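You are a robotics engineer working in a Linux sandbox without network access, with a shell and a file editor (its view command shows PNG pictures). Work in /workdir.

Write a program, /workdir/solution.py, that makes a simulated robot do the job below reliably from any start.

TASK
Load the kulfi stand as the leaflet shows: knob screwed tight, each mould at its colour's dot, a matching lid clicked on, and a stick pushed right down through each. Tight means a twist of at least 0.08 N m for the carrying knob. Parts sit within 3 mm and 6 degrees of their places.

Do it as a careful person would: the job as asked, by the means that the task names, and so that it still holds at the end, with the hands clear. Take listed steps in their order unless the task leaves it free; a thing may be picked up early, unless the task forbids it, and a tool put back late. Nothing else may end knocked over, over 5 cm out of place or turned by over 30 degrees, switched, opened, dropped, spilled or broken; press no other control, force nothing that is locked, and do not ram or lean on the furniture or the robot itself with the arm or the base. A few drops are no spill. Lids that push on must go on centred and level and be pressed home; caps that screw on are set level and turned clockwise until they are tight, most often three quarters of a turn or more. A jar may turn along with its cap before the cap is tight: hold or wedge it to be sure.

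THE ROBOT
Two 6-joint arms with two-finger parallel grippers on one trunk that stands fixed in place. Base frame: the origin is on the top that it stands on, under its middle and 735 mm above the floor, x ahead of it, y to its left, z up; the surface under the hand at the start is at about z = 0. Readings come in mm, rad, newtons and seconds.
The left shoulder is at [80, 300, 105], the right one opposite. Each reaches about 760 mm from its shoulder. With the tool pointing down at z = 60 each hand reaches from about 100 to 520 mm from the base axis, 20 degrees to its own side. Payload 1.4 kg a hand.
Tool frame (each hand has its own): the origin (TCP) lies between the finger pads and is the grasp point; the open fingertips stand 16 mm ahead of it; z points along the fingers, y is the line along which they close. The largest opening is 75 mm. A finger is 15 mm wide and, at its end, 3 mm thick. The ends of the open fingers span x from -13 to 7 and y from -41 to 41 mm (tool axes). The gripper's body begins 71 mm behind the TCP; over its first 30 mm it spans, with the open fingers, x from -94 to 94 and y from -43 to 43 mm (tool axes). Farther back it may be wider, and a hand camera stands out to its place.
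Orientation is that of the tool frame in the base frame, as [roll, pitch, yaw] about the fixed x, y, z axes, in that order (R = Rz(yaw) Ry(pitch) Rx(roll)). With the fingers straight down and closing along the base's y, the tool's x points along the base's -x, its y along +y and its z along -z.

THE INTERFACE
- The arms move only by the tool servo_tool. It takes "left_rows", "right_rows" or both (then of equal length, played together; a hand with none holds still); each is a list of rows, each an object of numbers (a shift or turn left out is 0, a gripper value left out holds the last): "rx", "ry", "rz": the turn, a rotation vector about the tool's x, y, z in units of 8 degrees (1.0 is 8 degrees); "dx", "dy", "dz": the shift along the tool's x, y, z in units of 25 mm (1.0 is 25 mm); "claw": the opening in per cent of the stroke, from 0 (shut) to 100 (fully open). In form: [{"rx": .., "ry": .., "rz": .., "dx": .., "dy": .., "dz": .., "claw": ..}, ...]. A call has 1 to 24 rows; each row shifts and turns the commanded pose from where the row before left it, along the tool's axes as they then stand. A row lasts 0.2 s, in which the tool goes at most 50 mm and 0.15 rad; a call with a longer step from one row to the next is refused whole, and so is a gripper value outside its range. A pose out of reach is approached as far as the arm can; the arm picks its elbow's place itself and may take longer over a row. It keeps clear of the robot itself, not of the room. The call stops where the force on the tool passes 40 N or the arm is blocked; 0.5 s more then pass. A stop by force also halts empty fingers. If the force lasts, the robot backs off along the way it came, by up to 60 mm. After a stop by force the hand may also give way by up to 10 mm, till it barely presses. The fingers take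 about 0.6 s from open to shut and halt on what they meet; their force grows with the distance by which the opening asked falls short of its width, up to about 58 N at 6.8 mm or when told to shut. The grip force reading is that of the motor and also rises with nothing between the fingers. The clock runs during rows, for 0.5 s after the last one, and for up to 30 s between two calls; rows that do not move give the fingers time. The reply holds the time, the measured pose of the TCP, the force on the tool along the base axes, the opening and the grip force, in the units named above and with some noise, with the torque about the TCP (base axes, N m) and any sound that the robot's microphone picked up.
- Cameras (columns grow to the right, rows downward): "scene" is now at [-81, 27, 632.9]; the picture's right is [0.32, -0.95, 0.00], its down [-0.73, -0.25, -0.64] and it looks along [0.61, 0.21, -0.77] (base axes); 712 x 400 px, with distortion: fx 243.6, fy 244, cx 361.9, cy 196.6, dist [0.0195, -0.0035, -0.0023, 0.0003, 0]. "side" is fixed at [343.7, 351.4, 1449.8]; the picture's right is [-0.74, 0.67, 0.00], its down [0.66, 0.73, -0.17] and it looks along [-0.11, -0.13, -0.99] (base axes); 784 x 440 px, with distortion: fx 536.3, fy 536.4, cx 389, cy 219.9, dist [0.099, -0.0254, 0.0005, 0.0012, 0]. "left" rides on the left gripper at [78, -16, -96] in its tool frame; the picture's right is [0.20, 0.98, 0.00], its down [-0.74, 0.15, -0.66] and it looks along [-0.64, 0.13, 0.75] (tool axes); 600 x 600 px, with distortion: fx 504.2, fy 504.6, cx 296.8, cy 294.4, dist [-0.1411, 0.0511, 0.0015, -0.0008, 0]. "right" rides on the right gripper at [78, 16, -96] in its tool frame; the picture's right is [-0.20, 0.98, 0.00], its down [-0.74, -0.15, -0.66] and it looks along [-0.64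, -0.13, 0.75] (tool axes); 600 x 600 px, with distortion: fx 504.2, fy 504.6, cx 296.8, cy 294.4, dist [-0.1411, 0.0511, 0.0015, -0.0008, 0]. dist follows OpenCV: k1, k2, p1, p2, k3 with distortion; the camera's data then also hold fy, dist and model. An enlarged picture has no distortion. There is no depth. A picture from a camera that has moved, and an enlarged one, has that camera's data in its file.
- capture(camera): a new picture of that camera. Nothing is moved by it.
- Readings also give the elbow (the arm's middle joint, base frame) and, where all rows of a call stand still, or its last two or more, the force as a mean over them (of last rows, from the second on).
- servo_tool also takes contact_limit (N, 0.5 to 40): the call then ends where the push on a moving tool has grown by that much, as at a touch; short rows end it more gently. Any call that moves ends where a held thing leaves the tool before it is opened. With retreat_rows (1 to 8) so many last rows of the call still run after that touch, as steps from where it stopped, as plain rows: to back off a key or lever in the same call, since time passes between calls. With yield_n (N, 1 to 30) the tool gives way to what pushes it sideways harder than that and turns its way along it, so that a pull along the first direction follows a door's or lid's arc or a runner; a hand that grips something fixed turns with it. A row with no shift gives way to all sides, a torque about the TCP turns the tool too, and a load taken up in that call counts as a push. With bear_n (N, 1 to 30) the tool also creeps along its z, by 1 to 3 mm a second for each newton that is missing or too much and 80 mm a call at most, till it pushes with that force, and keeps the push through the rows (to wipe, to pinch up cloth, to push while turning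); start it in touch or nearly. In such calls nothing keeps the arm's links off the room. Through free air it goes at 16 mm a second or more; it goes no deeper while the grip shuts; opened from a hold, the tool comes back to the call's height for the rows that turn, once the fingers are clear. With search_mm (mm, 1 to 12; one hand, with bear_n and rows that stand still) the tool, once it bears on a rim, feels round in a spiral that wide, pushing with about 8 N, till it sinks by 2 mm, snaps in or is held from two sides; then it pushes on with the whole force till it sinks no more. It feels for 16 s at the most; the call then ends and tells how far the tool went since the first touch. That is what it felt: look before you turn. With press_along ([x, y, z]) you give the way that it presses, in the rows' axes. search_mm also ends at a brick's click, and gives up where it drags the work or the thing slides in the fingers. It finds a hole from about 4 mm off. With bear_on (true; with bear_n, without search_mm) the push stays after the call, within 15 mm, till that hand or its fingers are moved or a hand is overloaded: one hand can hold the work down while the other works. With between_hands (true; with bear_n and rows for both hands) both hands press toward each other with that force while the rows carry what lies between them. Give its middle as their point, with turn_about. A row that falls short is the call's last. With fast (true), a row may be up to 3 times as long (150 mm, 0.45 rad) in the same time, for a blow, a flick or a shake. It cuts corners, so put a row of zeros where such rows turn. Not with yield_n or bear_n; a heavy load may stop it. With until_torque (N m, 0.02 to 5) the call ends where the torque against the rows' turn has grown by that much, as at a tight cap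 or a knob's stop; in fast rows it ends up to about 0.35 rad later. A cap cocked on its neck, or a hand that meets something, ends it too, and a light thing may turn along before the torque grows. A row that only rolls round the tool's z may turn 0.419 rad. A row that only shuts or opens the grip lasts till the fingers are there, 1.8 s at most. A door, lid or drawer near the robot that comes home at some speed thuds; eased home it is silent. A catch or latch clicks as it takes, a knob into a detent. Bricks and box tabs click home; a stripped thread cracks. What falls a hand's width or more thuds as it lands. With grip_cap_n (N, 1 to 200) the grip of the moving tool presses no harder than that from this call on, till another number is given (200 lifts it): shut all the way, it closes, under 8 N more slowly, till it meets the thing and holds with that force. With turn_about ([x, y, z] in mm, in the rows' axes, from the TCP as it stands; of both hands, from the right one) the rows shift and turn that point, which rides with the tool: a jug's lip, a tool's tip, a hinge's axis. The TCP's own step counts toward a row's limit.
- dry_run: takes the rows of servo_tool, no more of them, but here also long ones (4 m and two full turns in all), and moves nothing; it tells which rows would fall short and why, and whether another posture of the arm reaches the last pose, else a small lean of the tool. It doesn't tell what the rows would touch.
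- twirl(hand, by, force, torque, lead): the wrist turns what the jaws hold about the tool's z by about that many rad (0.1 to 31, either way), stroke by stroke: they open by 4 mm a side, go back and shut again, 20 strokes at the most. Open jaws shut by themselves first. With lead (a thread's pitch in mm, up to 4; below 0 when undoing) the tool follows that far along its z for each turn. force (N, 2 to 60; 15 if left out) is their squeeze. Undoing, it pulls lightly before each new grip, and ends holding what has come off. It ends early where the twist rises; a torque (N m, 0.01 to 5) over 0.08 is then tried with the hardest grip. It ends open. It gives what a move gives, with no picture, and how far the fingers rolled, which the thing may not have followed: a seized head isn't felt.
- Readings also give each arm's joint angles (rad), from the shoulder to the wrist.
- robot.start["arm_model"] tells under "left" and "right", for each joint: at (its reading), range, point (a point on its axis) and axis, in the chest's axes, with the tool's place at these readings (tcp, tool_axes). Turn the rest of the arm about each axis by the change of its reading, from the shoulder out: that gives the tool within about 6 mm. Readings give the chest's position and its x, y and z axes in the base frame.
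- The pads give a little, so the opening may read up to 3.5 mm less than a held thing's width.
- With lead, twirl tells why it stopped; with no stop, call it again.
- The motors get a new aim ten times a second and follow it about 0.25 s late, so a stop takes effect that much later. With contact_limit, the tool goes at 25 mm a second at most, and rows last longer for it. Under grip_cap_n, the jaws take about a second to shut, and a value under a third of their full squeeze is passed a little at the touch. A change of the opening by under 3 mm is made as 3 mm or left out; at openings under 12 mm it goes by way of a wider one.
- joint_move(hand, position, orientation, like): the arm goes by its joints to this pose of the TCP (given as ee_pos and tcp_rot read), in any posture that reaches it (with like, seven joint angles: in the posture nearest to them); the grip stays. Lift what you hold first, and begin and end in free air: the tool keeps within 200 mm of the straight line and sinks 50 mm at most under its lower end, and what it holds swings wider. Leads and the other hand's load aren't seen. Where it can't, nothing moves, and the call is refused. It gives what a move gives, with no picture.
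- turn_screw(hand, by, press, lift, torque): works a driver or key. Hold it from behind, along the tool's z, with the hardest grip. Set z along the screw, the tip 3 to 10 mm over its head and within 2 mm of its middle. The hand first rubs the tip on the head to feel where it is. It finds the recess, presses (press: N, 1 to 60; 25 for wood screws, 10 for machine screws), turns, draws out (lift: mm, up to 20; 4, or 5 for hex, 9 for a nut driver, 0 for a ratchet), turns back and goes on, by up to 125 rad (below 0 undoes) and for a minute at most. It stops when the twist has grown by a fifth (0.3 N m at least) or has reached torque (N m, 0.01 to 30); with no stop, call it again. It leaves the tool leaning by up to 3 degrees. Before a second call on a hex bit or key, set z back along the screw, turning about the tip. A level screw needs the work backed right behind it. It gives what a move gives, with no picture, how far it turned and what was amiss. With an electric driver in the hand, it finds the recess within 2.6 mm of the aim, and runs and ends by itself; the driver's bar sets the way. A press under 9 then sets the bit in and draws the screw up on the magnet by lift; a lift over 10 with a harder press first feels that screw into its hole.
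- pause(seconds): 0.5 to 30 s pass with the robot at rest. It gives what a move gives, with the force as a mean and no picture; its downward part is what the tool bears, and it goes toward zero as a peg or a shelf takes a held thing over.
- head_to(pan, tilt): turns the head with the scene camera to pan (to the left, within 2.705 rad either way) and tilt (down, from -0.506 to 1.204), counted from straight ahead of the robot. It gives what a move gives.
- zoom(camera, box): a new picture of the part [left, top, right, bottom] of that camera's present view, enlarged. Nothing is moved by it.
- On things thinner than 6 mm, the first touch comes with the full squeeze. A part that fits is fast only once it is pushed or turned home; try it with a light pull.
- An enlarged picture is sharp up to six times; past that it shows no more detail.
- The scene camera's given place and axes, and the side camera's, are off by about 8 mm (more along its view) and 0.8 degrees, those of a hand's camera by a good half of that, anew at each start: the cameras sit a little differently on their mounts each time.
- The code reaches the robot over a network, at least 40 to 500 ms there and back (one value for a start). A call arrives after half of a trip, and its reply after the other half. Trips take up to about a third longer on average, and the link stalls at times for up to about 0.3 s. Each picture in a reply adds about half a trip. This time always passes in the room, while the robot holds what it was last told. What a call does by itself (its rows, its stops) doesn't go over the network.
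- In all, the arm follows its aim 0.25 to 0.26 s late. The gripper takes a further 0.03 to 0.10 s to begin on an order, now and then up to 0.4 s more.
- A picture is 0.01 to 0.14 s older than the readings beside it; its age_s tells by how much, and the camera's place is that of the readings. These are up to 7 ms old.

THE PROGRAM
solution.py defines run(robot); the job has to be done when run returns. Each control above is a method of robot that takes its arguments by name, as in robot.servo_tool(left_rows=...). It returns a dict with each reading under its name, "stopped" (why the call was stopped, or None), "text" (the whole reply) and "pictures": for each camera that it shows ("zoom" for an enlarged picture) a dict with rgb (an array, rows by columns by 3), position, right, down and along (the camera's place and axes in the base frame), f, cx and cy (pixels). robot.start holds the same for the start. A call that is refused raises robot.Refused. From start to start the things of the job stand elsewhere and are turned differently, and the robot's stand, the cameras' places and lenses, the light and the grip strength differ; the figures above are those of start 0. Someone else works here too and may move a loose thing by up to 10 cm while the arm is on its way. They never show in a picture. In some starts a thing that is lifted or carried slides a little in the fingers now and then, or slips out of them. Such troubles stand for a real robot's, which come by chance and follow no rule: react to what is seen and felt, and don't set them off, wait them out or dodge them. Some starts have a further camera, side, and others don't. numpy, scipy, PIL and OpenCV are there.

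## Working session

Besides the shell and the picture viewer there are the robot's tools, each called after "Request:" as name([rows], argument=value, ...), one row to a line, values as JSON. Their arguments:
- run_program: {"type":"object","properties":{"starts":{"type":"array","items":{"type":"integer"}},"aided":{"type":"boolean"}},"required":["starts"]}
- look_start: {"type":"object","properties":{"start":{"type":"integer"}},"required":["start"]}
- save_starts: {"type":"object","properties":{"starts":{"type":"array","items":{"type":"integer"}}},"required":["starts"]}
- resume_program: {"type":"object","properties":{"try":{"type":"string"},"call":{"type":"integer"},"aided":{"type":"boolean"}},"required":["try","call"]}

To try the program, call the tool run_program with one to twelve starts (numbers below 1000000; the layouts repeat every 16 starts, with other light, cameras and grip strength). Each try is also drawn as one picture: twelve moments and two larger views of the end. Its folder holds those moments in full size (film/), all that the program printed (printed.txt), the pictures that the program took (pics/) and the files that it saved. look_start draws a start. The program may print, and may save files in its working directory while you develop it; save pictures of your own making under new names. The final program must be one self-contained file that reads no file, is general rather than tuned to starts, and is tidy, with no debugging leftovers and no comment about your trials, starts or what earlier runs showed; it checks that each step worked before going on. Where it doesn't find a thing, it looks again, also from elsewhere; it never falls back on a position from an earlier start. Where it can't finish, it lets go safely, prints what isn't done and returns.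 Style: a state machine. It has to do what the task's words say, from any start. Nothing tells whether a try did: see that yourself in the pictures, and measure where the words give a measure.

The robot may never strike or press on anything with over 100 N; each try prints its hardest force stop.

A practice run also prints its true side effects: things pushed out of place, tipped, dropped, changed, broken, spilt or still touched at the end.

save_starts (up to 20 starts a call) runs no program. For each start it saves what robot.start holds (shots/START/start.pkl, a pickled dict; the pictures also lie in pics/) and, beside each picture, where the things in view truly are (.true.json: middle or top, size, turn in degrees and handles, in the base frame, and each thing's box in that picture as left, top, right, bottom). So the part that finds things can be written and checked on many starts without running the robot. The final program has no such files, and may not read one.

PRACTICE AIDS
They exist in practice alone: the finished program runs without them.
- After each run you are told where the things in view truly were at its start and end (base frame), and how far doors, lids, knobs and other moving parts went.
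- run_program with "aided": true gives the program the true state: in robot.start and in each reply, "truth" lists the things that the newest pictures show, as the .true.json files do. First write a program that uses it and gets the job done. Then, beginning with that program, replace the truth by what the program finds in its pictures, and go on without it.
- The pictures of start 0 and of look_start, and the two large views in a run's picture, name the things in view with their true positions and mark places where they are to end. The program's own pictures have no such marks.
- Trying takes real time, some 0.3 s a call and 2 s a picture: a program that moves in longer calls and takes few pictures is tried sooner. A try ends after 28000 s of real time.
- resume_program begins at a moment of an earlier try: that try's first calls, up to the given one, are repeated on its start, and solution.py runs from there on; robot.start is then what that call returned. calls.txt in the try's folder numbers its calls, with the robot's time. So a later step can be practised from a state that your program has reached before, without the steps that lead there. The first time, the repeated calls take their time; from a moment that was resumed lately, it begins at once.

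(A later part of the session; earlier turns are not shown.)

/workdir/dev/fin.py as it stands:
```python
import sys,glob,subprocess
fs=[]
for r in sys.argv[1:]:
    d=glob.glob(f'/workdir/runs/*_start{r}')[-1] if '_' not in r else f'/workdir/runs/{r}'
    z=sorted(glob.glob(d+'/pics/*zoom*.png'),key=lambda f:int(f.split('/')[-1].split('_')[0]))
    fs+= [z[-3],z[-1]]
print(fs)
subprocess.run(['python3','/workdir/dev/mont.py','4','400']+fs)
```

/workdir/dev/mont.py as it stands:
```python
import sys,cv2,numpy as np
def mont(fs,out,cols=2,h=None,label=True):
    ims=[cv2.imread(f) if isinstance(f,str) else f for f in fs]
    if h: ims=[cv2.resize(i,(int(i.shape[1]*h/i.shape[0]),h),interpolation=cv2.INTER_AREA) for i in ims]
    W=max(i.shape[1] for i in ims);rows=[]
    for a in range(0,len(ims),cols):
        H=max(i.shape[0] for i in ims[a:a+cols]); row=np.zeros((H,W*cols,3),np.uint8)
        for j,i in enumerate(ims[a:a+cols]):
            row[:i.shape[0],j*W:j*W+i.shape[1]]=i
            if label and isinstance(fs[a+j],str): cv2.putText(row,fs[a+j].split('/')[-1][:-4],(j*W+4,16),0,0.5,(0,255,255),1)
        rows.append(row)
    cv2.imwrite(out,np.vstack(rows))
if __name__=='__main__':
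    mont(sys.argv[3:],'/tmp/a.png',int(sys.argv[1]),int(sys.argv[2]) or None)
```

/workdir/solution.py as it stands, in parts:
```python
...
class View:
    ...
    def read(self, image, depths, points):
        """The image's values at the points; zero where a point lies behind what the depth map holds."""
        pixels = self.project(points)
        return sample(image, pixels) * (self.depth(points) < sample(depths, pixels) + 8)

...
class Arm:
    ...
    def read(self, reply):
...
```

View /tmp/a.png

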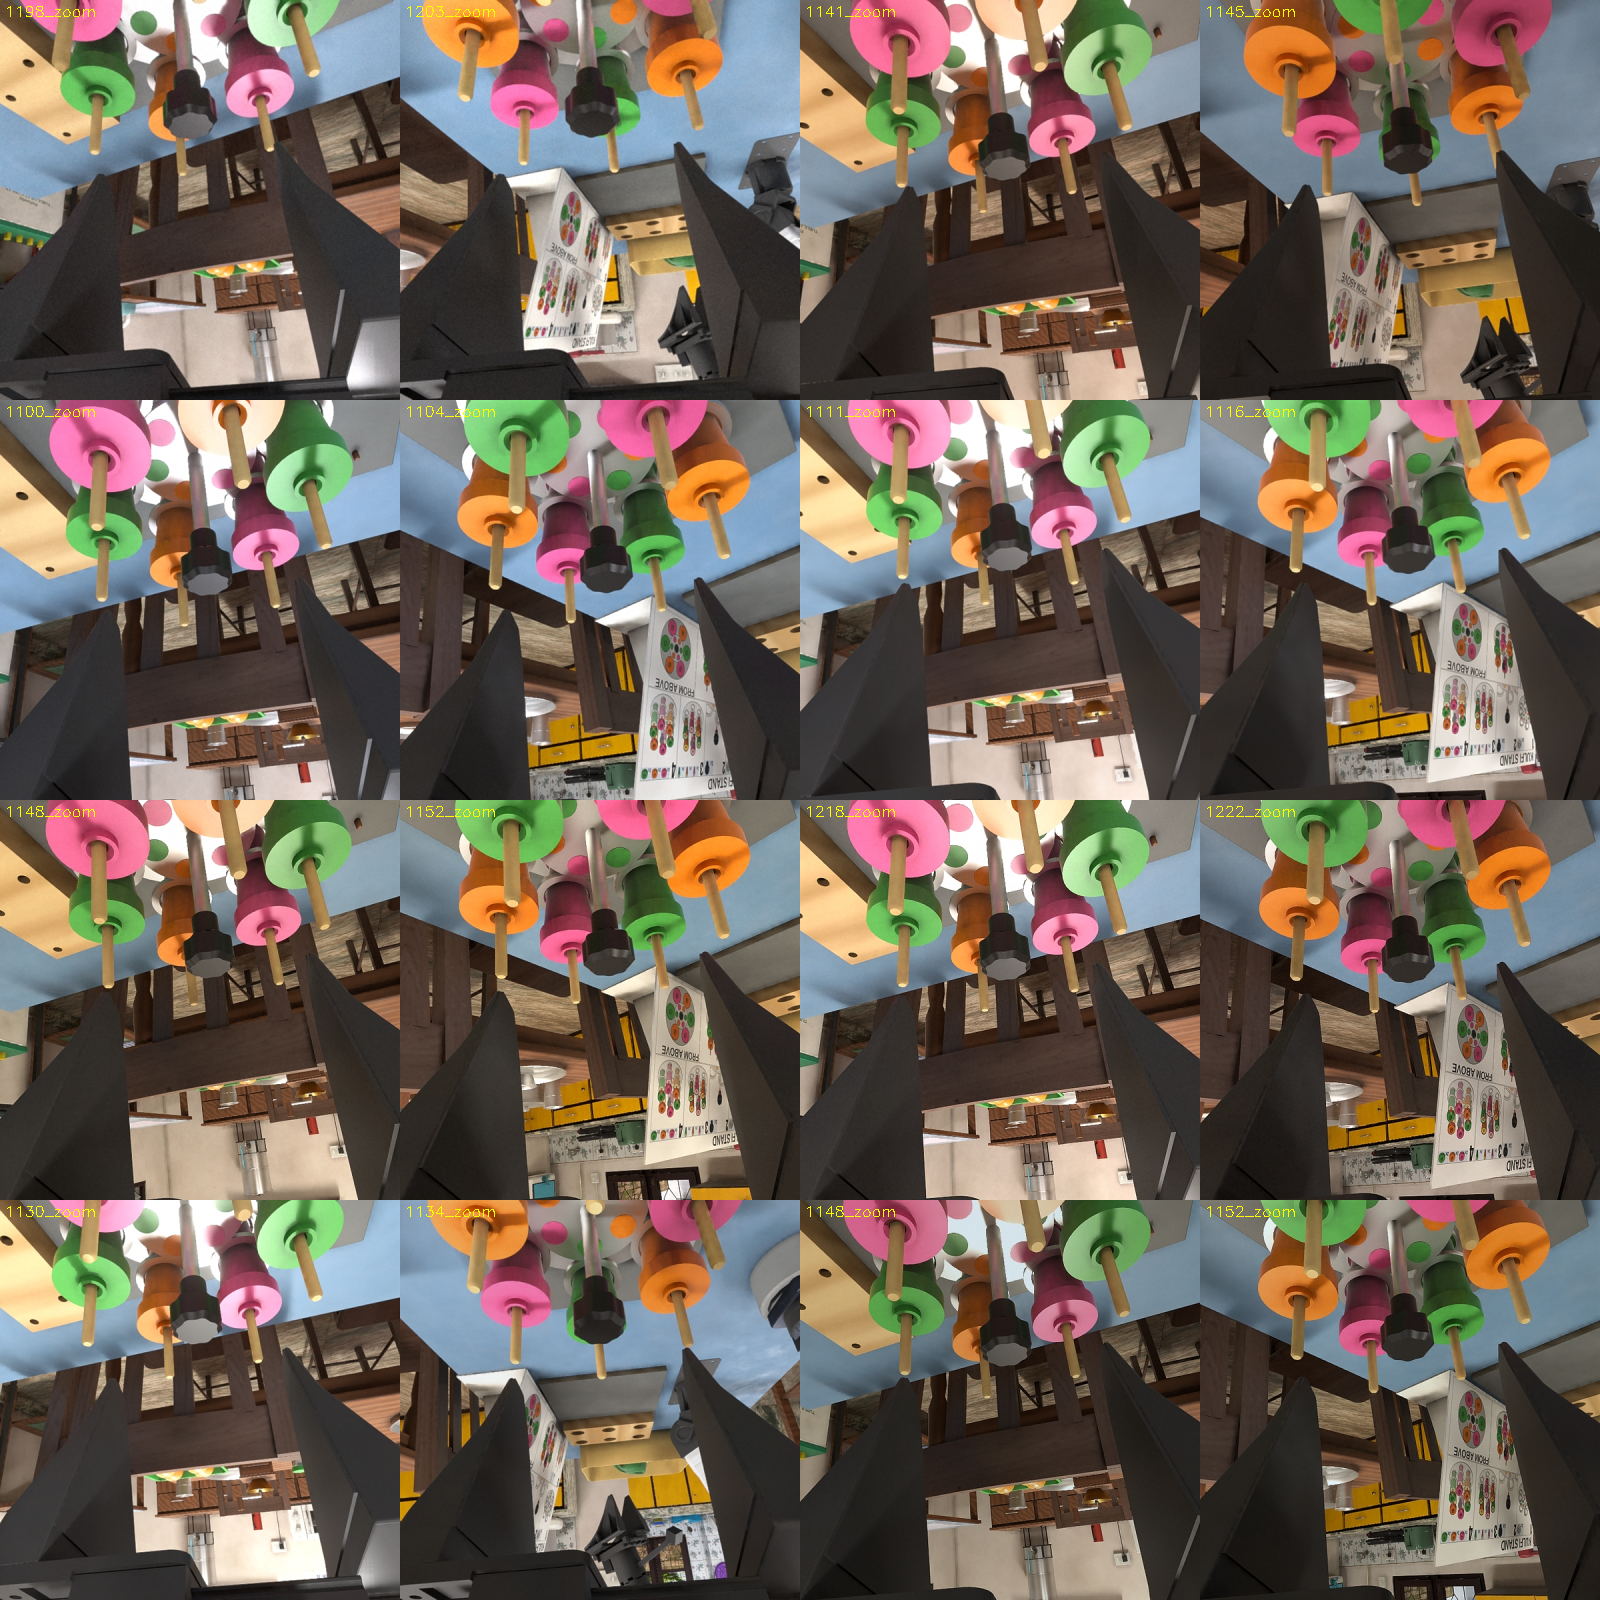

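Request:
run_program(starts=[232,233,234,235,236,237,238,239])

```text
start 232: the program ran to its end; ended at 1556 s after 1092 calls; force stops 0; side effects: none; picture: runs/044_start232/film.png
truly, at the start (base frame, mm): pista kulfi mould middle [284.0, 495.0, 57.0], turned -90.0 degrees; bamboo stick middle [208.0, -285.0, 70.0], turned -90.0 degrees; mango kulfi mould middle [209.0, 414.0, 57.0], turned -90.0 degrees; bamboo stick middle [278.0, -285.0, 70.0], turned -90.0 degrees; rose kulfi mould middle [359.0, 496.0, 57.0], turned -90.0 degrees; bamboo stick middle [348.0, -285.0, 70.0], turned -90.0 degrees; pista kulfi mould middle [359.0, 416.0, 57.0], turned -90.0 degrees; bamboo stick middle [228.0, -335.0, 70.0], turned -90.0 degrees; mango kulfi mould middle [209.0, 494.0, 57.0], turned -90.0 degrees; bamboo stick middle [298.0, -335.0, 70.0], turned -90.0 degrees; rose kulfi mould middle [284.0, 415.0, 57.0], turned -90.0 degrees; bamboo stick middle [368.0, -335.0, 70.0], turned -90.0 degrees; carrying knob middle [373.0, -20.0, 29.0], turned -90.0 degrees; mould lid middle [293.0, 211.0, 21.0], turned 173.0 degrees; mould lid middle [364.0, 326.0, 21.0], turned -90.0 degrees; mould lid middle [163.0, 338.0, 19.0], turned -71.0 degrees
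truly, at the end (base frame, mm): pista kulfi mould middle [282.0, -206.0, 63.0], turned -179.0 degrees; bamboo stick middle [340.0, -107.0, 101.0], turned -43.0 degrees; mango kulfi mould middle [339.0, -174.0, 63.0], turned 52.0 degrees; bamboo stick middle [339.0, -174.0, 101.0], turned -28.0 degrees; rose kulfi mould middle [225.0, -173.0, 63.0], turned 151.0 degrees; bamboo stick middle [281.0, -206.0, 101.0], turned -23.0 degrees; pista kulfi mould middle [283.0, -74.0, 63.0], turned -180.0 degrees; bamboo stick middle [282.0, -74.0, 101.0], turned -8.0 degrees; mango kulfi mould middle [225.0, -106.0, 63.0], turned 69.0 degrees; bamboo stick middle [224.0, -106.0, 101.0], turned -33.0 degrees; rose kulfi mould middle [340.0, -108.0, 63.0], turned 119.0 degrees; bamboo stick middle [225.0, -174.0, 101.0], turned -49.0 degrees; carrying knob middle [283.0, -140.0, 147.0], turned -45.0 degrees; mould lid middle [283.0, -74.0, 107.0], turned 119.0 degrees; mould lid middle [339.0, -174.0, 107.0], turned 91.0 degrees; mould lid middle [225.0, -173.0, 107.0], turned -117.0 degrees
fetch: the pink lid is not seen where it was
The kulfi stand is loaded.

start 233: the program ran to its end; ended at 1677 s after 1100 calls; force stops 0; side effects: none; picture: runs/044_start233/film.png
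truly, at the start (base frame, mm): pista kulfi mould middle [288.0, 455.0, 57.0], turned -90.0 degrees; bamboo stick middle [208.0, -335.0, 70.0], turned -90.0 degrees; mango kulfi mould middle [213.0, 375.0, 57.0], turned -90.0 degrees; bamboo stick middle [278.0, -335.0, 70.0], turned -90.0 degrees; rose kulfi mould middle [363.0, 455.0, 57.0], turned -90.0 degrees; bamboo stick middle [348.0, -335.0, 70.0], turned -90.0 degrees; pista kulfi mould middle [363.0, 375.0, 57.0], turned -90.0 degrees; bamboo stick middle [228.0, -385.0, 70.0], turned -90.0 degrees; mango kulfi mould middle [127.0, 433.0, 16.0], turned 115.0 degrees; bamboo stick middle [298.0, -385.0, 70.0], turned -90.0 degrees; rose kulfi mould middle [288.0, 375.0, 57.0], turned -90.0 degrees; bamboo stick middle [368.0, -385.0, 70.0], turned -90.0 degrees; carrying knob middle [373.0, -70.0, 29.0], turned -90.0 degrees; mould lid middle [288.0, 200.0, 21.0], turned -90.0 degrees; mould lid middle [363.0, 307.0, 21.0], turned 80.0 degrees; mould lid middle [209.0, 285.0, 21.0], turned -90.0 degrees
truly, at the end (base frame, mm): pista kulfi mould middle [279.0, -256.0, 63.0], turned 170.0 degrees; bamboo stick middle [340.0, -159.0, 101.0], turned -53.0 degrees; mango kulfi mould middle [227.0, -155.0, 63.0], turned 58.0 degrees; bamboo stick middle [285.0, -124.0, 101.0], turned 11.0 degrees; rose kulfi mould middle [224.0, -220.0, 63.0], turned 140.0 degrees; bamboo stick middle [227.0, -154.0, 101.0], turned -61.0 degrees; pista kulfi mould middle [285.0, -124.0, 63.0], turned 175.0 degrees; bamboo stick middle [338.0, -224.0, 101.0], turned -52.0 degrees; mango kulfi mould middle [338.0, -225.0, 63.0], turned -145.0 degrees; bamboo stick middle [279.0, -256.0, 101.0], turned -55.0 degrees; rose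 kulfi mould middle [341.0, -159.0, 63.0], turned 109.0 degrees; bamboo stick middle [225.0, -220.0, 101.0], turned -42.0 degrees; carrying knob middle [283.0, -189.0, 147.0], turned -106.0 degrees; mould lid middle [285.0, -124.0, 107.0], turned -153.0 degrees; mould lid middle [227.0, -155.0, 107.0], turned -161.0 degrees; mould lid middle [341.0, -159.0, 107.0], turned 103.0 degrees
The kulfi stand is loaded.

start 234: the program ran to its end; ended at 1945 s after 1092 calls; force stops 0; side effects: none; picture: runs/044_start234/film.png
truly, at the start (base frame, mm): pista kulfi mould middle [288.0, 455.0, 57.0], turned -90.0 degrees; bamboo stick middle [208.0, -335.0, 70.0], turned -90.0 degrees; mango kulfi mould middle [213.0, 375.0, 57.0], turned -90.0 degrees; bamboo stick middle [278.0, -335.0, 70.0], turned -90.0 degrees; rose kulfi mould middle [363.0, 455.0, 57.0], turned -90.0 degrees; bamboo stick middle [348.0, -335.0, 70.0], turned -90.0 degrees; pista kulfi mould middle [363.0, 375.0, 57.0], turned -90.0 degrees; bamboo stick middle [228.0, -385.0, 70.0], turned -90.0 degrees; mango kulfi mould middle [127.0, 474.0, 16.0], turned -62.0 degrees; bamboo stick middle [298.0, -385.0, 70.0], turned -90.0 degrees; rose kulfi mould middle [288.0, 375.0, 57.0], turned -90.0 degrees; carrying knob middle [373.0, -70.0, 29.0], turned -90.0 degrees; mould lid middle [279.0, 184.0, 21.0], turned -70.0 degrees; mould lid middle [367.0, 285.0, 21.0], turned -90.0 degrees; mould lid middle [183.0, 311.0, 21.0], turned 175.0 degrees; mould lid middle [367.0, 200.0, 21.0], turned -90.0 degrees
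truly, at the end (base frame, mm): pista kulfi mould middle [279.0, -255.0, 63.0], turned 179.0 degrees; bamboo stick middle [340.0, -158.0, 101.0], turned -33.0 degrees; mango kulfi mould middle [226.0, -154.0, 63.0], turned 73.0 degrees; bamboo stick middle [285.0, -124.0, 101.0], turned 16.0 degrees; rose kulfi mould middle [224.0, -220.0, 63.0], turned 148.0 degrees; bamboo stick middle [225.0, -154.0, 101.0], turned -53.0 degrees; pista kulfi mould middle [285.0, -123.0, 63.0], turned -174.0 degrees; bamboo stick middle [337.0, -225.0, 101.0], turned -55.0 degrees; mango kulfi mould middle [338.0, -224.0, 63.0], turned -125.0 degrees; bamboo stick middle [279.0, -256.0, 101.0], turned -56.0 degrees; rose kulfi mould middle [340.0, -158.0, 63.0], turned 118.0 degrees; bamboo stick middle [224.0, -220.0, 101.0], turned -43.0 degrees; carrying knob middle [282.0, -189.0, 147.0], turned -115.0 degrees; mould lid middle [285.0, -123.0, 107.0], turned -116.0 degrees; mould lid middle [226.0, -154.0, 107.0], turned 118.0 degrees; mould lid middle [224.0, -220.0, 107.0], turned -1.0 degrees
fetch: the green lid is not seen where it was
The kulfi stand is loaded.

start 235: the program ran to its end; ended at 1655 s after 1088 calls; force stops 0; side effects: none; picture: runs/044_start235/film.png
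truly, at the start (base frame, mm): pista kulfi mould middle [261.0, 450.0, 57.0], turned -87.0 degrees; bamboo stick middle [208.0, -335.0, 70.0], turned -90.0 degrees; mango kulfi mould middle [190.0, 366.0, 57.0], turned -87.0 degrees; bamboo stick middle [278.0, -335.0, 70.0], turned -90.0 degrees; rose kulfi mould middle [335.0, 455.0, 57.0], turned -87.0 degrees; bamboo stick middle [348.0, -335.0, 70.0], turned -90.0 degrees; pista kulfi mould middle [340.0, 375.0, 57.0], turned -87.0 degrees; bamboo stick middle [228.0, -385.0, 70.0], turned -90.0 degrees; mango kulfi mould middle [186.0, 446.0, 57.0], turned -87.0 degrees; bamboo stick middle [298.0, -385.0, 70.0], turned -90.0 degrees; rose kulfi mould middle [265.0, 370.0, 57.0], turned -87.0 degrees; carrying knob middle [373.0, -70.0, 29.0], turned -90.0 degrees; mould lid middle [272.0, 157.0, 21.0], turned -72.0 degrees; mould lid middle [349.0, 285.0, 21.0], turned -87.0 degrees; mould lid middle [165.0, 298.0, 21.0], turned -102.0 degrees; mould lid middle [355.0, 200.0, 21.0], turned -87.0 degrees
truly, at the end (base frame, mm): pista kulfi mould middle [281.0, -256.0, 63.0], turned 159.0 degrees; bamboo stick middle [340.0, -158.0, 101.0], turned -45.0 degrees; mango kulfi mould middle [339.0, -224.0, 63.0], turned 24.0 degrees; bamboo stick middle [284.0, -124.0, 101.0], turned 17.0 degrees; rose kulfi mould middle [225.0, -221.0, 63.0], turned 114.0 degrees; bamboo stick middle [226.0, -156.0, 101.0], turned -65.0 degrees; pista kulfi mould middle [285.0, -124.0, 63.0], turned -178.0 degrees; bamboo stick middle [339.0, -225.0, 101.0], turned 0.0 degrees; mango kulfi mould middle [227.0, -155.0, 63.0], turned 53.0 degrees; bamboo stick middle [281.0, -256.0, 101.0], turned -57.0 degrees; rose kulfi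 mould middle [341.0, -158.0, 63.0], turned 115.0 degrees; bamboo stick middle [224.0, -221.0, 101.0], turned -41.0 degrees; carrying knob middle [283.0, -189.0, 147.0], turned -106.0 degrees; mould lid middle [285.0, -124.0, 107.0], turned -50.0 degrees; mould lid middle [227.0, -155.0, 107.0], turned 115.0 degrees; mould lid middle [225.0, -221.0, 107.0], turned -86.0 degrees
The kulfi stand is loaded.

start 236: the program ran to its end; ended at 1611 s after 1036 calls; force stops 0; side effects: none; picture: runs/044_start236/film.png
truly, at the start (base frame, mm): pista kulfi mould middle [288.0, 455.0, 57.0], turned -90.0 degrees; bamboo stick middle [208.0, -335.0, 70.0], turned -90.0 degrees; mango kulfi mould middle [213.0, 375.0, 57.0], turned -90.0 degrees; bamboo stick middle [278.0, -335.0, 70.0], turned -90.0 degrees; rose kulfi mould middle [363.0, 455.0, 57.0], turned -90.0 degrees; bamboo stick middle [348.0, -335.0, 70.0], turned -90.0 degrees; pista kulfi mould middle [363.0, 375.0, 57.0], turned -90.0 degrees; bamboo stick middle [228.0, -385.0, 70.0], turned -90.0 degrees; mango kulfi mould middle [213.0, 455.0, 57.0], turned -90.0 degrees; bamboo stick middle [298.0, -385.0, 70.0], turned -90.0 degrees; rose kulfi mould middle [288.0, 375.0, 57.0], turned -90.0 degrees; carrying knob middle [373.0, -70.0, 29.0], turned -90.0 degrees; mould lid middle [288.0, 200.0, 21.0], turned -90.0 degrees; mould lid middle [359.0, 295.0, 21.0], turned -87.0 degrees; mould lid middle [209.0, 285.0, 21.0], turned -90.0 degrees; mould lid middle [367.0, 200.0, 21.0], turned -90.0 degrees
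truly, at the end (base frame, mm): pista kulfi mould middle [280.0, -255.0, 63.0], turned 155.0 degrees; bamboo stick middle [339.0, -158.0, 101.0], turned -40.0 degrees; mango kulfi mould middle [338.0, -224.0, 63.0], turned 28.0 degrees; bamboo stick middle [283.0, -123.0, 101.0], turned 27.0 degrees; rose kulfi mould middle [224.0, -221.0, 63.0], turned 120.0 degrees; bamboo stick middle [225.0, -157.0, 101.0], turned -55.0 degrees; pista kulfi mould middle [284.0, -124.0, 63.0], turned 170.0 degrees; bamboo stick middle [338.0, -224.0, 101.0], turned -46.0 degrees; mango kulfi mould middle [225.0, -156.0, 63.0], turned 57.0 degrees; bamboo stick middle [280.0, -255.0, 101.0], turned -55.0 degrees; rose kulfi mould middle [340.0, -158.0, 63.0], turned 104.0 degrees; bamboo stick middle [223.0, -221.0, 101.0], turned -43.0 degrees; carrying knob middle [283.0, -189.0, 147.0], turned -114.0 degrees; mould lid middle [284.0, -124.0, 107.0], turned -159.0 degrees; mould lid middle [225.0, -156.0, 107.0], turned 98.0 degrees; mould lid middle [340.0, -158.0, 107.0], turned 104.0 degrees
The kulfi stand is loaded.

start 237: the program ran to its end; ended at 1428 s after 1024 calls; force stops 0; side effects: none; picture: runs/044_start237/film.png
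truly, at the start (base frame, mm): pista kulfi mould middle [274.0, 448.0, 57.0], turned -88.0 degrees; bamboo stick middle [208.0, -335.0, 70.0], turned -90.0 degrees; mango kulfi mould middle [202.0, 365.0, 57.0], turned -88.0 degrees; bamboo stick middle [278.0, -335.0, 70.0], turned -90.0 degrees; rose kulfi mould middle [349.0, 450.0, 57.0], turned -88.0 degrees; bamboo stick middle [348.0, -335.0, 70.0], turned -90.0 degrees; pista kulfi mould middle [352.0, 370.0, 57.0], turned -88.0 degrees; bamboo stick middle [228.0, -385.0, 70.0], turned -90.0 degrees; mango kulfi mould middle [199.0, 445.0, 57.0], turned -88.0 degrees; bamboo stick middle [298.0, -385.0, 70.0], turned -90.0 degrees; rose kulfi mould middle [277.0, 368.0, 57.0], turned -88.0 degrees; carrying knob middle [373.0, -70.0, 29.0], turned -90.0 degrees; mould lid middle [283.0, 193.0, 21.0], turned -88.0 degrees; mould lid middle [352.0, 267.0, 21.0], turned 141.0 degrees; mould lid middle [165.0, 290.0, 21.0], turned -3.0 degrees; mould lid middle [356.0, 179.0, 21.0], turned -121.0 degrees
truly, at the end (base frame, mm): pista kulfi mould middle [280.0, -255.0, 63.0], turned 165.0 degrees; bamboo stick middle [341.0, -158.0, 101.0], turned -40.0 degrees; mango kulfi mould middle [338.0, -224.0, 63.0], turned 14.0 degrees; bamboo stick middle [284.0, -123.0, 101.0], turned 19.0 degrees; rose kulfi mould middle [224.0, -221.0, 63.0], turned 115.0 degrees; bamboo stick middle [226.0, -156.0, 101.0], turned -122.0 degrees; pista kulfi mould middle [284.0, -123.0, 63.0], turned -179.0 degrees; bamboo stick middle [338.0, -223.0, 101.0], turned -53.0 degrees; mango kulfi mould middle [227.0, -155.0, 63.0], turned 45.0 degrees; bamboo stick middle [279.0, -256.0, 101.0], turned -57.0 degrees; rose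 kulfi mould middle [340.0, -158.0, 63.0], turned 107.0 degrees; bamboo stick middle [223.0, -221.0, 101.0], turned -55.0 degrees; carrying knob middle [282.0, -189.0, 147.0], turned -145.0 degrees; mould lid middle [284.0, -123.0, 107.0], turned -149.0 degrees; mould lid middle [227.0, -155.0, 107.0], turned -10.0 degrees; mould lid middle [224.0, -221.0, 107.0], turned 178.0 degrees
The kulfi stand is loaded.

start 238: the program ran to its end; ended at 1508 s after 1090 calls; force stops 0; side effects: none; picture: runs/044_start238/film.png
truly, at the start (base frame, mm): pista kulfi mould middle [288.0, 455.0, 57.0], turned -90.0 degrees; bamboo stick middle [208.0, -335.0, 70.0], turned -90.0 degrees; mango kulfi mould middle [213.0, 375.0, 57.0], turned -90.0 degrees; bamboo stick middle [278.0, -335.0, 70.0], turned -90.0 degrees; rose kulfi mould middle [363.0, 455.0, 57.0], turned -90.0 degrees; bamboo stick middle [348.0, -335.0, 70.0], turned -90.0 degrees; pista kulfi mould middle [363.0, 375.0, 57.0], turned -90.0 degrees; bamboo stick middle [228.0, -385.0, 70.0], turned -90.0 degrees; mango kulfi mould middle [213.0, 455.0, 57.0], turned -90.0 degrees; bamboo stick middle [298.0, -385.0, 70.0], turned -90.0 degrees; rose kulfi mould middle [288.0, 375.0, 57.0], turned -90.0 degrees; carrying knob middle [373.0, -70.0, 29.0], turned -90.0 degrees; mould lid middle [258.0, 157.0, 21.0], turned -95.0 degrees; mould lid middle [367.0, 285.0, 21.0], turned -90.0 degrees; mould lid middle [209.0, 285.0, 21.0], turned -90.0 degrees; mould lid middle [367.0, 200.0, 21.0], turned -90.0 degrees
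truly, at the end (base frame, mm): pista kulfi mould middle [280.0, -255.0, 63.0], turned 152.0 degrees; bamboo stick middle [340.0, -158.0, 101.0], turned -39.0 degrees; mango kulfi mould middle [338.0, -224.0, 63.0], turned 13.0 degrees; bamboo stick middle [337.0, -224.0, 101.0], turned 14.0 degrees; rose kulfi mould middle [224.0, -220.0, 63.0], turned 112.0 degrees; bamboo stick middle [225.0, -155.0, 101.0], turned -53.0 degrees; pista kulfi mould middle [285.0, -123.0, 63.0], turned 172.0 degrees; bamboo stick middle [284.0, -123.0, 101.0], turned 2.0 degrees; mango kulfi mould middle [226.0, -154.0, 63.0], turned 42.0 degrees; bamboo stick middle [279.0, -255.0, 101.0], turned -58.0 degrees; rose kulfi mould middle [340.0, -157.0, 63.0], turned 109.0 degrees; bamboo stick middle [223.0, -221.0, 101.0], turned -47.0 degrees; carrying knob middle [282.0, -189.0, 147.0], turned -106.0 degrees; mould lid middle [285.0, -123.0, 107.0], turned -81.0 degrees; mould lid middle [226.0, -154.0, 107.0], turned 104.0 degrees; mould lid middle [340.0, -157.0, 107.0], turned 89.0 degrees
fetch: the orange lid is not seen where it was
The kulfi stand is loaded.

start 239: the program ran to its end; ended at 1557 s after 1042 calls; force stops 0; side effects: none; picture: runs/044_start239/film.png
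truly, at the start (base frame, mm): pista kulfi mould middle [276.0, 455.0, 57.0], turned -88.0 degrees; bamboo stick middle [208.0, -335.0, 70.0], turned -90.0 degrees; mango kulfi mould middle [204.0, 372.0, 57.0], turned -88.0 degrees; bamboo stick middle [278.0, -335.0, 70.0], turned -90.0 degrees; rose kulfi mould middle [351.0, 458.0, 57.0], turned -88.0 degrees; bamboo stick middle [348.0, -335.0, 70.0], turned -90.0 degrees; pista kulfi mould middle [354.0, 378.0, 57.0], turned -88.0 degrees; bamboo stick middle [228.0, -385.0, 70.0], turned -90.0 degrees; mango kulfi mould middle [202.0, 452.0, 57.0], turned -88.0 degrees; bamboo stick middle [298.0, -385.0, 70.0], turned -90.0 degrees; rose kulfi mould middle [279.0, 375.0, 57.0], turned -88.0 degrees; bamboo stick middle [368.0, -385.0, 70.0], turned -90.0 degrees; carrying knob middle [373.0, -70.0, 29.0], turned -90.0 degrees; mould lid middle [286.0, 200.0, 21.0], turned -88.0 degrees; mould lid middle [361.0, 288.0, 21.0], turned -88.0 degrees; mould lid middle [204.0, 282.0, 21.0], turned -88.0 degrees
truly, at the end (base frame, mm): pista kulfi mould middle [282.0, -256.0, 63.0], turned 175.0 degrees; bamboo stick middle [339.0, -157.0, 101.0], turned -35.0 degrees; mango kulfi mould middle [340.0, -223.0, 63.0], turned 48.0 degrees; bamboo stick middle [283.0, -124.0, 101.0], turned 25.0 degrees; rose kulfi mould middle [225.0, -223.0, 63.0], turned 145.0 degrees; bamboo stick middle [224.0, -158.0, 101.0], turned -69.0 degrees; pista kulfi mould middle [283.0, -124.0, 63.0], turned -169.0 degrees; bamboo stick middle [339.0, -224.0, 101.0], turned -49.0 degrees; mango kulfi mould middle [225.0, -157.0, 63.0], turned 66.0 degrees; bamboo stick middle [282.0, -256.0, 101.0], turned -59.0 degrees; rose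 kulfi mould middle [340.0, -157.0, 63.0], turned 130.0 degrees; bamboo stick middle [225.0, -223.0, 101.0], turned -52.0 degrees; carrying knob middle [283.0, -190.0, 147.0], turned -105.0 degrees; mould lid middle [283.0, -124.0, 107.0], turned -138.0 degrees; mould lid middle [225.0, -157.0, 107.0], turned 121.0 degrees; mould lid middle [340.0, -157.0, 107.0], turned -166.0 degrees
The kulfi stand is loaded.
```

```bash
cd /workdir; python3 dev/fin.py 232 233 234 235 236 237 238 239 >/dev/null; cmp solution.py final_043.bak && echo same
```

```text
same
```

View /tmp/a.png

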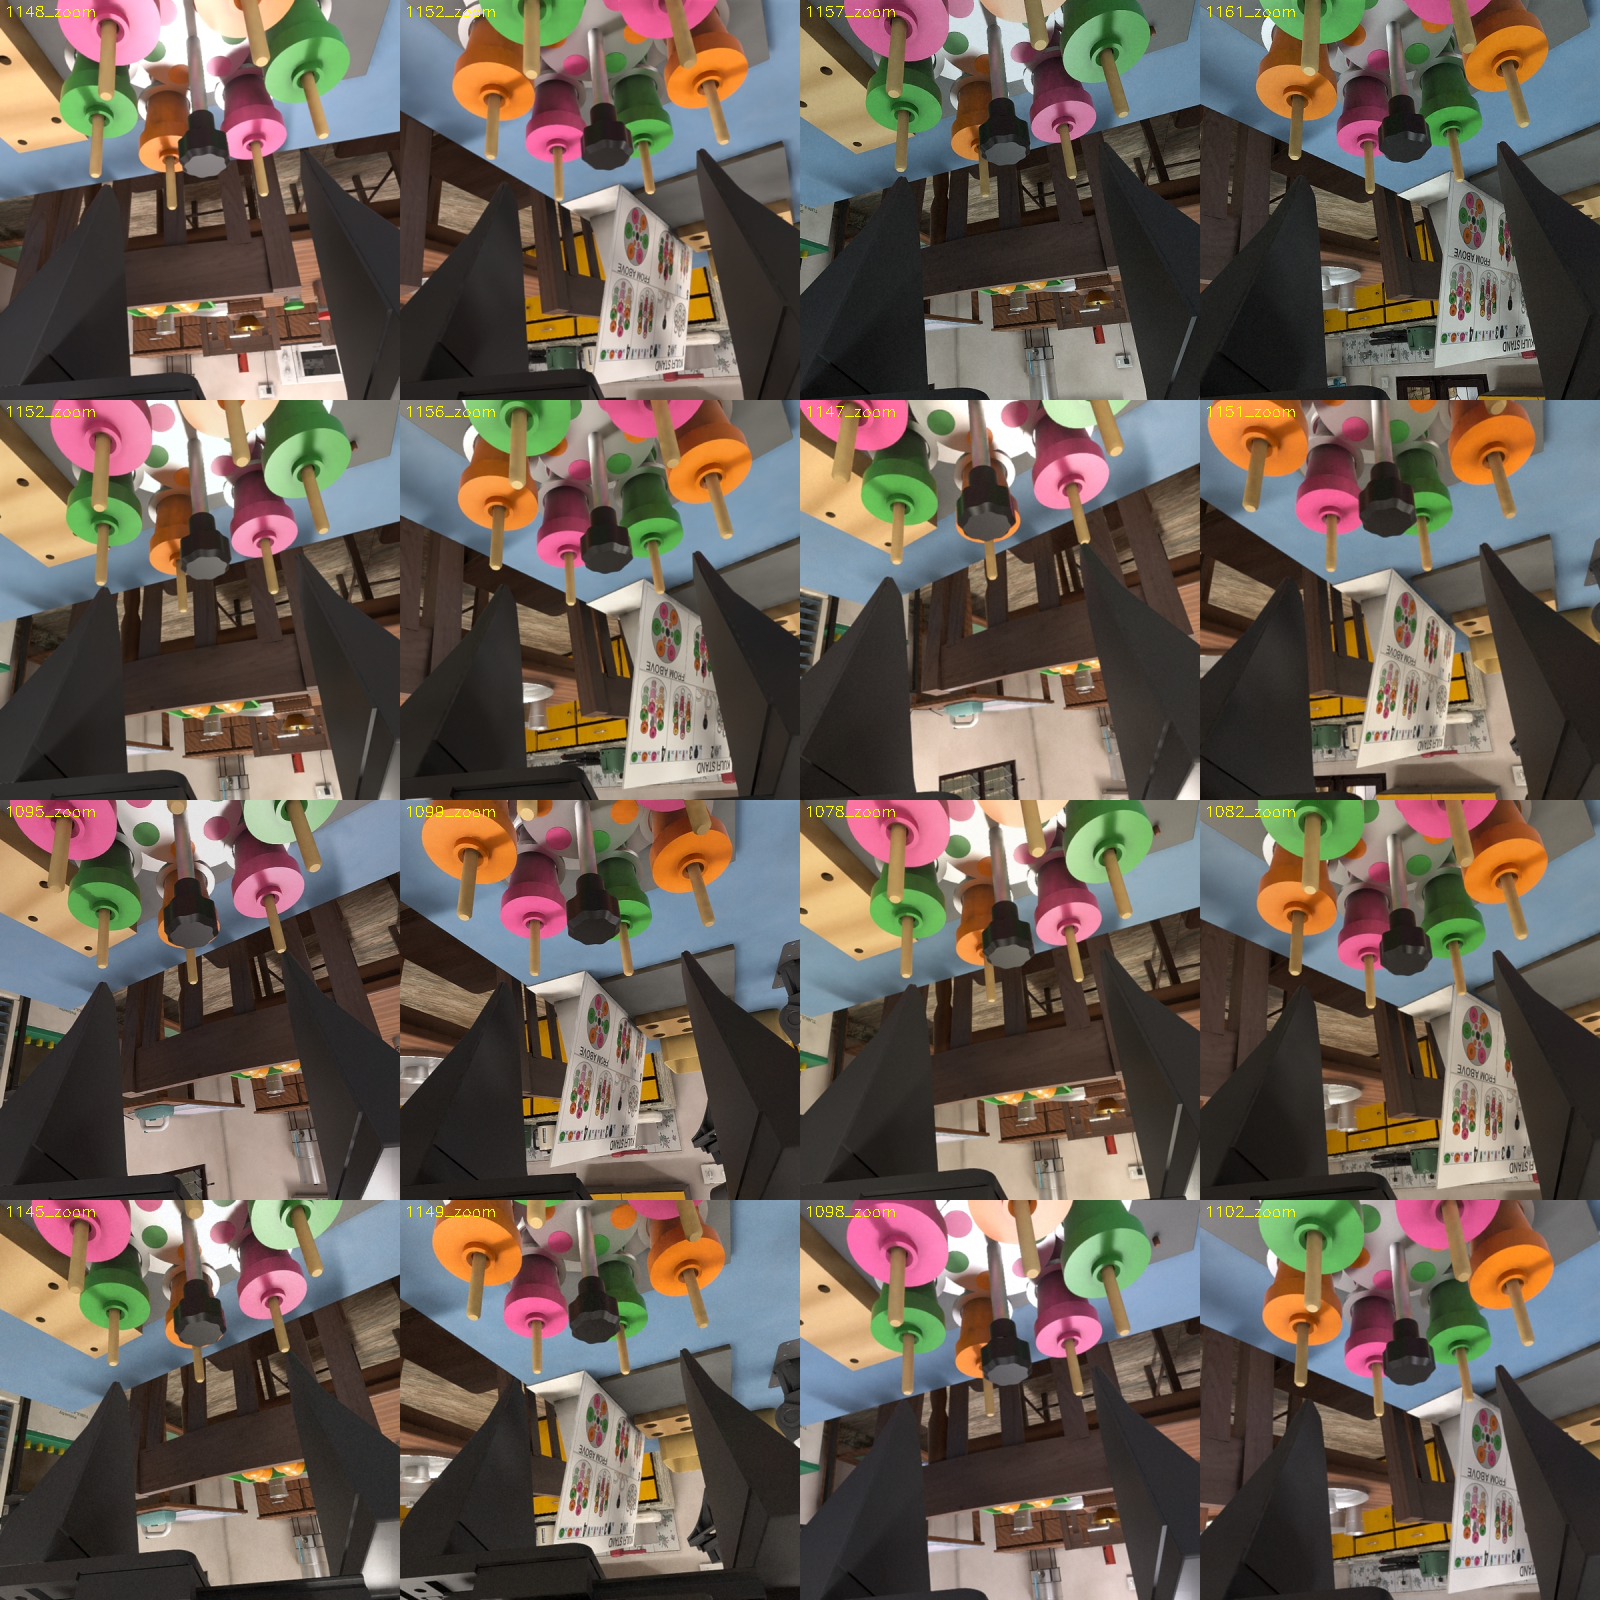

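```bash
cd /workdir && head -3 runs/044_start232/calls.txt | cut -c1-250; grep -n "until_torque" runs/044_start232/calls.txt | tail -4 | cut -c1-400; grep -n "bear_n" runs/044_start232/calls.txt | tail -14 | cut -c1-300; grep -c -i "snap" runs/04[34]_*/calls.txt; grep -n "def twist" -A32 src/h_hand.py
```

```text
1 1.2 s servo_tool
2 2.4 s servo_tool
3 3.6 s servo_tool
runs/043_start224/calls.txt:0
runs/043_start225/calls.txt:0
runs/043_start226/calls.txt:0
runs/043_start227/calls.txt:0
runs/043_start228/calls.txt:0
runs/043_start229/calls.txt:0
runs/043_start230/calls.txt:0
runs/043_start231/calls.txt:0
runs/044_start232/calls.txt:0
runs/044_start233/calls.txt:0
runs/044_start234/calls.txt:0
runs/044_start235/calls.txt:0
runs/044_start236/calls.txt:0
runs/044_start237/calls.txt:0
runs/044_start238/calls.txt:0
runs/044_start239/calls.txt:0
244:    def twist(self, arm, arc, weight):
245-        """Turn the held knob clockwise as far as the wrist goes; returns whether it resisted twice running.
246-
247-        The hand aims weight mm too low, which holds the stand down.
248-        """
249-        stuck = False
250-        if weight:
251-            arm.slide(arm.pose[0] - UP * weight, arm.pose[1])
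252-        while (angle := min(arm.reading[5] + 100 * DEG, 170 * DEG)) > 12 * DEG:
253-            tcp, frame = arm.pose
254-            stopped = arm.slide(tcp - UP * (angle / (2 * np.pi) + 0.3), turn(-UP * angle) @ frame,
255-                                arc=arc, until_torque=0.2)
256-            LOG('stroke', angle_between(frame, arm.pose[1]) / DEG, angle / DEG)  #dev
257-            if not stopped:
258-                break
259-            if stuck and angle_between(frame, arm.pose[1]) < 10 * DEG:
260-                return True
261-            stuck, arc = True, 0.05
262-        if weight:
263-            arm.ease_off(-UP)
264-        return False
265-
266-    def wind_back(self, arm):
267-        """Let go of the knob, turn the hand back and take hold again."""
268-        knob, grip, arm.load = arm.load, arm.grip, None
269-        arm.jaws(grip.width + grip.play)
270-        tcp, frame = arm.pose
271-        arm.slide(tcp, turn(UP * min(85 * DEG - arm.reading[5], 170 * DEG)) @ frame, arc=0.14)
272-        if not self.glance_fitted(arm, knob):
273-            raise Trouble("the knob is not seen on the stud")
274-        arm.settle(knob.pose.at(grip.height), swing(arm.pose[1][:, 2], -self.room.stand.axis) @ arm.pose[1])
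275-        self.grasp(arm, knob, grip)
276-
```

```bash
cd /workdir && sed -n 1,95p solution.py; echo ...; grep -nE "#" solution.py | grep -v "^.*# -----" | cut -c1-170 | head -70
```

```text
"""Load the kulfi stand: knob, moulds, lids and sticks, in the leaflet's order.

Both arms are first calibrated against the stand with their hand cameras. The left hand
brings moulds and lids to a free spot of the table, and the right hand fits them.
Every part is measured by fitting its outline to a picture: before it is taken, while it
is held, and after it is let go. Lengths are in mm and angles in rad, in the base frame.
"""
from contextlib import suppress
from dataclasses import dataclass, replace
from itertools import product

import cv2
import numpy as np
from scipy.optimize import least_squares
from scipy.spatial.transform import Rotation

UP = np.array([0.0, 0.0, 1.0])
DEG = np.pi / 180
FLAVOURS = ["pink", "green", "orange"]
# Hue and its leeway in degrees, the least saturation and the least brightness.
TINTS = {"pink": (335, 34, 0.09, 0.1), "green": (108, 46, 0.08, 0.1), "orange": (29, 21, 0.22, 0.1),
         "full pink": (338, 24, 0.38, 0.25), "full green": (106, 28, 0.36, 0.15), "full orange": (25, 14, 0.62, 0.33),
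         "wood": (34, 18, 0.22, 0.2), "table": (210, 30, 0.06, 0.1)}
GREY = np.array([1.02, 1.0, 0.96])      # the boards' colour, by which the cameras are balanced

BOARD = 12.0            # top of the two boards
HOLDER = 42.0           # top of the mould rack and of the stick block
DECK = 63.0             # the stand's plate with the dots and rings
POST_TOP = 141.8        # end of the stand's threaded stud
KNOB_SEAT = 130.6       # shoulder that the knob is screwed down on
MOULD_SEAT = 18.0       # foot of a mould in the stand
LID_SEAT = 80.0         # a lid's lower edge over the foot of its mould
LID_SKIRT = 13.0        # height of a lid without its boss
STICK_SEAT = 25.5       # a stick's lower end over the foot of its mould
DOT_CIRCLE = 29.0
RING_CIRCLE = 66.0
POST = 6                # the knob's place, numbered after the six rings


class Trouble(Exception):
    """A step did not work; the job goes on after a fresh look."""


# ---------------------------------------------------------------- geometry

def unit(v):
    return v / np.linalg.norm(v, axis=-1, keepdims=True)


def turn(vector):
    return Rotation.from_rotvec(np.reshape(vector, (-1, 3))).as_matrix().reshape(np.shape(vector) + (3,))


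def heading(angle):
    """Level unit vectors at these azimuths."""
    return np.stack([np.cos(angle), np.sin(angle), np.zeros_like(angle)], -1)


def lean(axis):
    """The angle between an axis and the vertical."""
    return float(np.arccos(np.clip(axis[2], -1, 1)))


def swing(a, b):
    """The shortest rotation that takes direction a to direction b."""
    normal = np.cross(a, b)
    size = np.linalg.norm(normal)
    if size < 1e-9:
        return np.eye(3) if a @ b > 0 else np.diag([1.0, -1.0, -1.0])
    return turn(normal / size * np.arctan2(size, a @ b))


def tool_frame(azimuth, tilt):
    """Tool axes with a level closing line and fingers that lean by tilt toward the azimuth."""
    azimuth, tilt = np.broadcast_arrays(np.asarray(azimuth, float), np.asarray(tilt, float))
    ahead, sin, cos = heading(azimuth), np.sin(tilt)[..., None], np.cos(tilt)[..., None]
    x, z = -ahead * cos - UP * sin, ahead * sin - UP * cos
    return np.stack([x, np.cross(z, x), z], -1)


def angle_between(a, b):
    """The angle of the rotation between two sets of axes."""
    return np.arccos(np.clip(((a * b).sum((-2, -1)) - 1) / 2, -1, 1))


def gap(a, b):
    """The level distance between two points."""
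    return float(np.hypot(a[0] - b[0], a[1] - b[1]))


# ---------------------------------------------------------------- kinematics

class Chain:
    """The six joints of an arm as turns about z, y, y, y, x and z from a square posture."""

...
20:# Hue and its leeway in degrees, the least saturation and the least brightness.
24:GREY = np.array([1.02, 1.0, 0.96])      # the boards' colour, by which the cameras are balanced
26:BOARD = 12.0            # top of the two boards
27:HOLDER = 42.0           # top of the mould rack and of the stick block
28:DECK = 63.0             # the stand's plate with the dots and rings
29:POST_TOP = 141.8        # end of the stand's threaded stud
30:KNOB_SEAT = 130.6       # shoulder that the knob is screwed down on
31:MOULD_SEAT = 18.0       # foot of a mould in the stand
32:LID_SEAT = 80.0         # a lid's lower edge over the foot of its mould
33:LID_SKIRT = 13.0        # height of a lid without its boss
34:STICK_SEAT = 25.5       # a stick's lower end over the foot of its mould
37:POST = 6                # the knob's place, numbered after the six rings
116:        # The joints in the arm's plane, as complex numbers: outward + 1j * upward.
632:    ring: int = None        # the ring that it stands in or over
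633:    done: bool = False      # fitted and checked
634:    lost: bool = False      # not where it was last seen
635:    home: bool = False      # felt or heard to go home
636:    setbacks: int = 0       # how often a step with it has failed
660:        self.holders = []       # the mould rack and the stick block
661:        self.leaflet = np.inf, 0.0      # x of its foot, y of its near end
662:        self.basket = np.inf    # y of its near rim
835:    FOOT = np.array([6.0, 72, 38])      # half sizes of the core of the arm's foot
846:        self.barred = []        # postures at which the arm did not get on
850:    # What it is and sees
894:    # Where it can go
1001:    # How it moves
1470:                if pose.support <= 0.5 and shape is not STICK:      # glare may have drawn the lead aside
1550:                if shape is LID and pose.axis[2] < 0:       # its skirt looks alike either way up: look for its boss
1564:            while self.missing(shape) < missing:        # each find makes room for fainter leads
1652:    play: float         # how much wider the fingers are opened
1654:    hover: float        # how far above it the hand first looks
1656:    tilt: float = 0.0   # degrees between the fingers and the part's axis
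1665:AWKWARD = 200           # the least cost of a grip that serves to pick a part up, but not to fit it
1666:STEEPEST = 62           # the greatest tilt of a grip with which a part can be stood up
1690:# Where there is no room round a lid, it is picked up by its boss.
1987:# For each part: how high over its seat it begins to go in, and how much higher it is first brought.
1995:    PATIENCE = 24       # troubles after which the job is given up
2004:        self.part = self.ring = None        # what is being fitted, and where
2022:    # Helpers
2090:    # States
```

```bash
cd /workdir && for r in runs/042_*; do echo "$r snaps=$(grep -c 'after push True' $r/log.txt) silent=$(grep -c 'after push False' $r/log.txt) | $(grep 'until_torque' $r/log.txt | grep -i stopped | tail -1 | sed -E 's/.*(T \[[^]]*\]).*/\1/')"; done; grep 'until_torque' runs/042_start164/log.txt | tail -2 | cut -c1-330; diff <(python3 - <<'E'
print(open('/workdir/runs/044_start239/solution.py').read(),end='')
E
) solution.py && echo "solution.py = the tried file"; python3 - <<'E'
import ast,collections
src=open('/workdir/solution.py').read()
t=ast.parse(src)
names=collections.Counter()
for n in ast.walk(t):
    if isinstance(n,ast.Name): names[n.id]+=1
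    elif isinstance(n,ast.Attribute): names[n.attr]+=1
print('unused defs:',[n.name for n in ast.walk(t) if isinstance(n,(ast.FunctionDef,ast.ClassDef)) and not names[n.name] and not n.name.startswith('__')])
E
grep -nE "print\(|import " solution.py
```

```text
runs/042_start164 snaps=6 silent=0 | T [-0.02, -0.03, -0.01]
runs/042_start165 snaps=6 silent=0 | T [0.05, 0.01, 0.02]
runs/042_start166 snaps=6 silent=0 | T [-0.13, -0.13, -0.04]
runs/042_start168 snaps=6 silent=0 | T [-0.02, -0.18, 0.02]
runs/042_start169 snaps=6 silent=0 | T [0.0, -0.02, 0.02]
runs/042_start170 snaps=6 silent=0 | T [-0.11, 0.02, 0.02]
runs/042_start176 snaps=6 silent=0 | T [-0.04, 0.0, -0.01]
runs/042_start177 snaps=6 silent=0 | T [-0.06, -0.01, 0.05]
runs/042_start184 snaps=6 silent=0 | T [-0.1, -0.02, -0.03]
221|399    servo r 24 {'until_torque': 0.2} [285.7, -195.4, 147.9] F [-2.1, -0.7, -0.2] T [0.04, -0.37, 0.04] o 27.6 26.2 stopped in row 8 (right hand): the torque grew by the amount asked; th stopped in row 8 (right hand): the torque grew by the amount asked; the commanded pose is now the measured one
222|401    servo r 24 {'until_torque': 0.2} [285.6, -195.4, 147.9] F [0.4, 1.0, 0.0] T [-0.02, -0.03, -0.01] o 27.6 26.7 stopped in row 3 (right hand): the torque grew by the amount asked; th stopped in row 3 (right hand): the torque grew by the amount asked; the commanded pose is now the measured one
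solution.py = the tried file
unused defs: []
8:from contextlib import suppress
9:from dataclasses import dataclass, replace
10:from itertools import product
12:import cv2
13:import numpy as np
14:from scipy.optimize import least_squares
15:from scipy.spatial.transform import Rotation
2013:                print(f"{state.__name__}: {trouble}")
2373:        print(f"Not done: {undone}." if undone else "The kulfi stand is loaded.")
```

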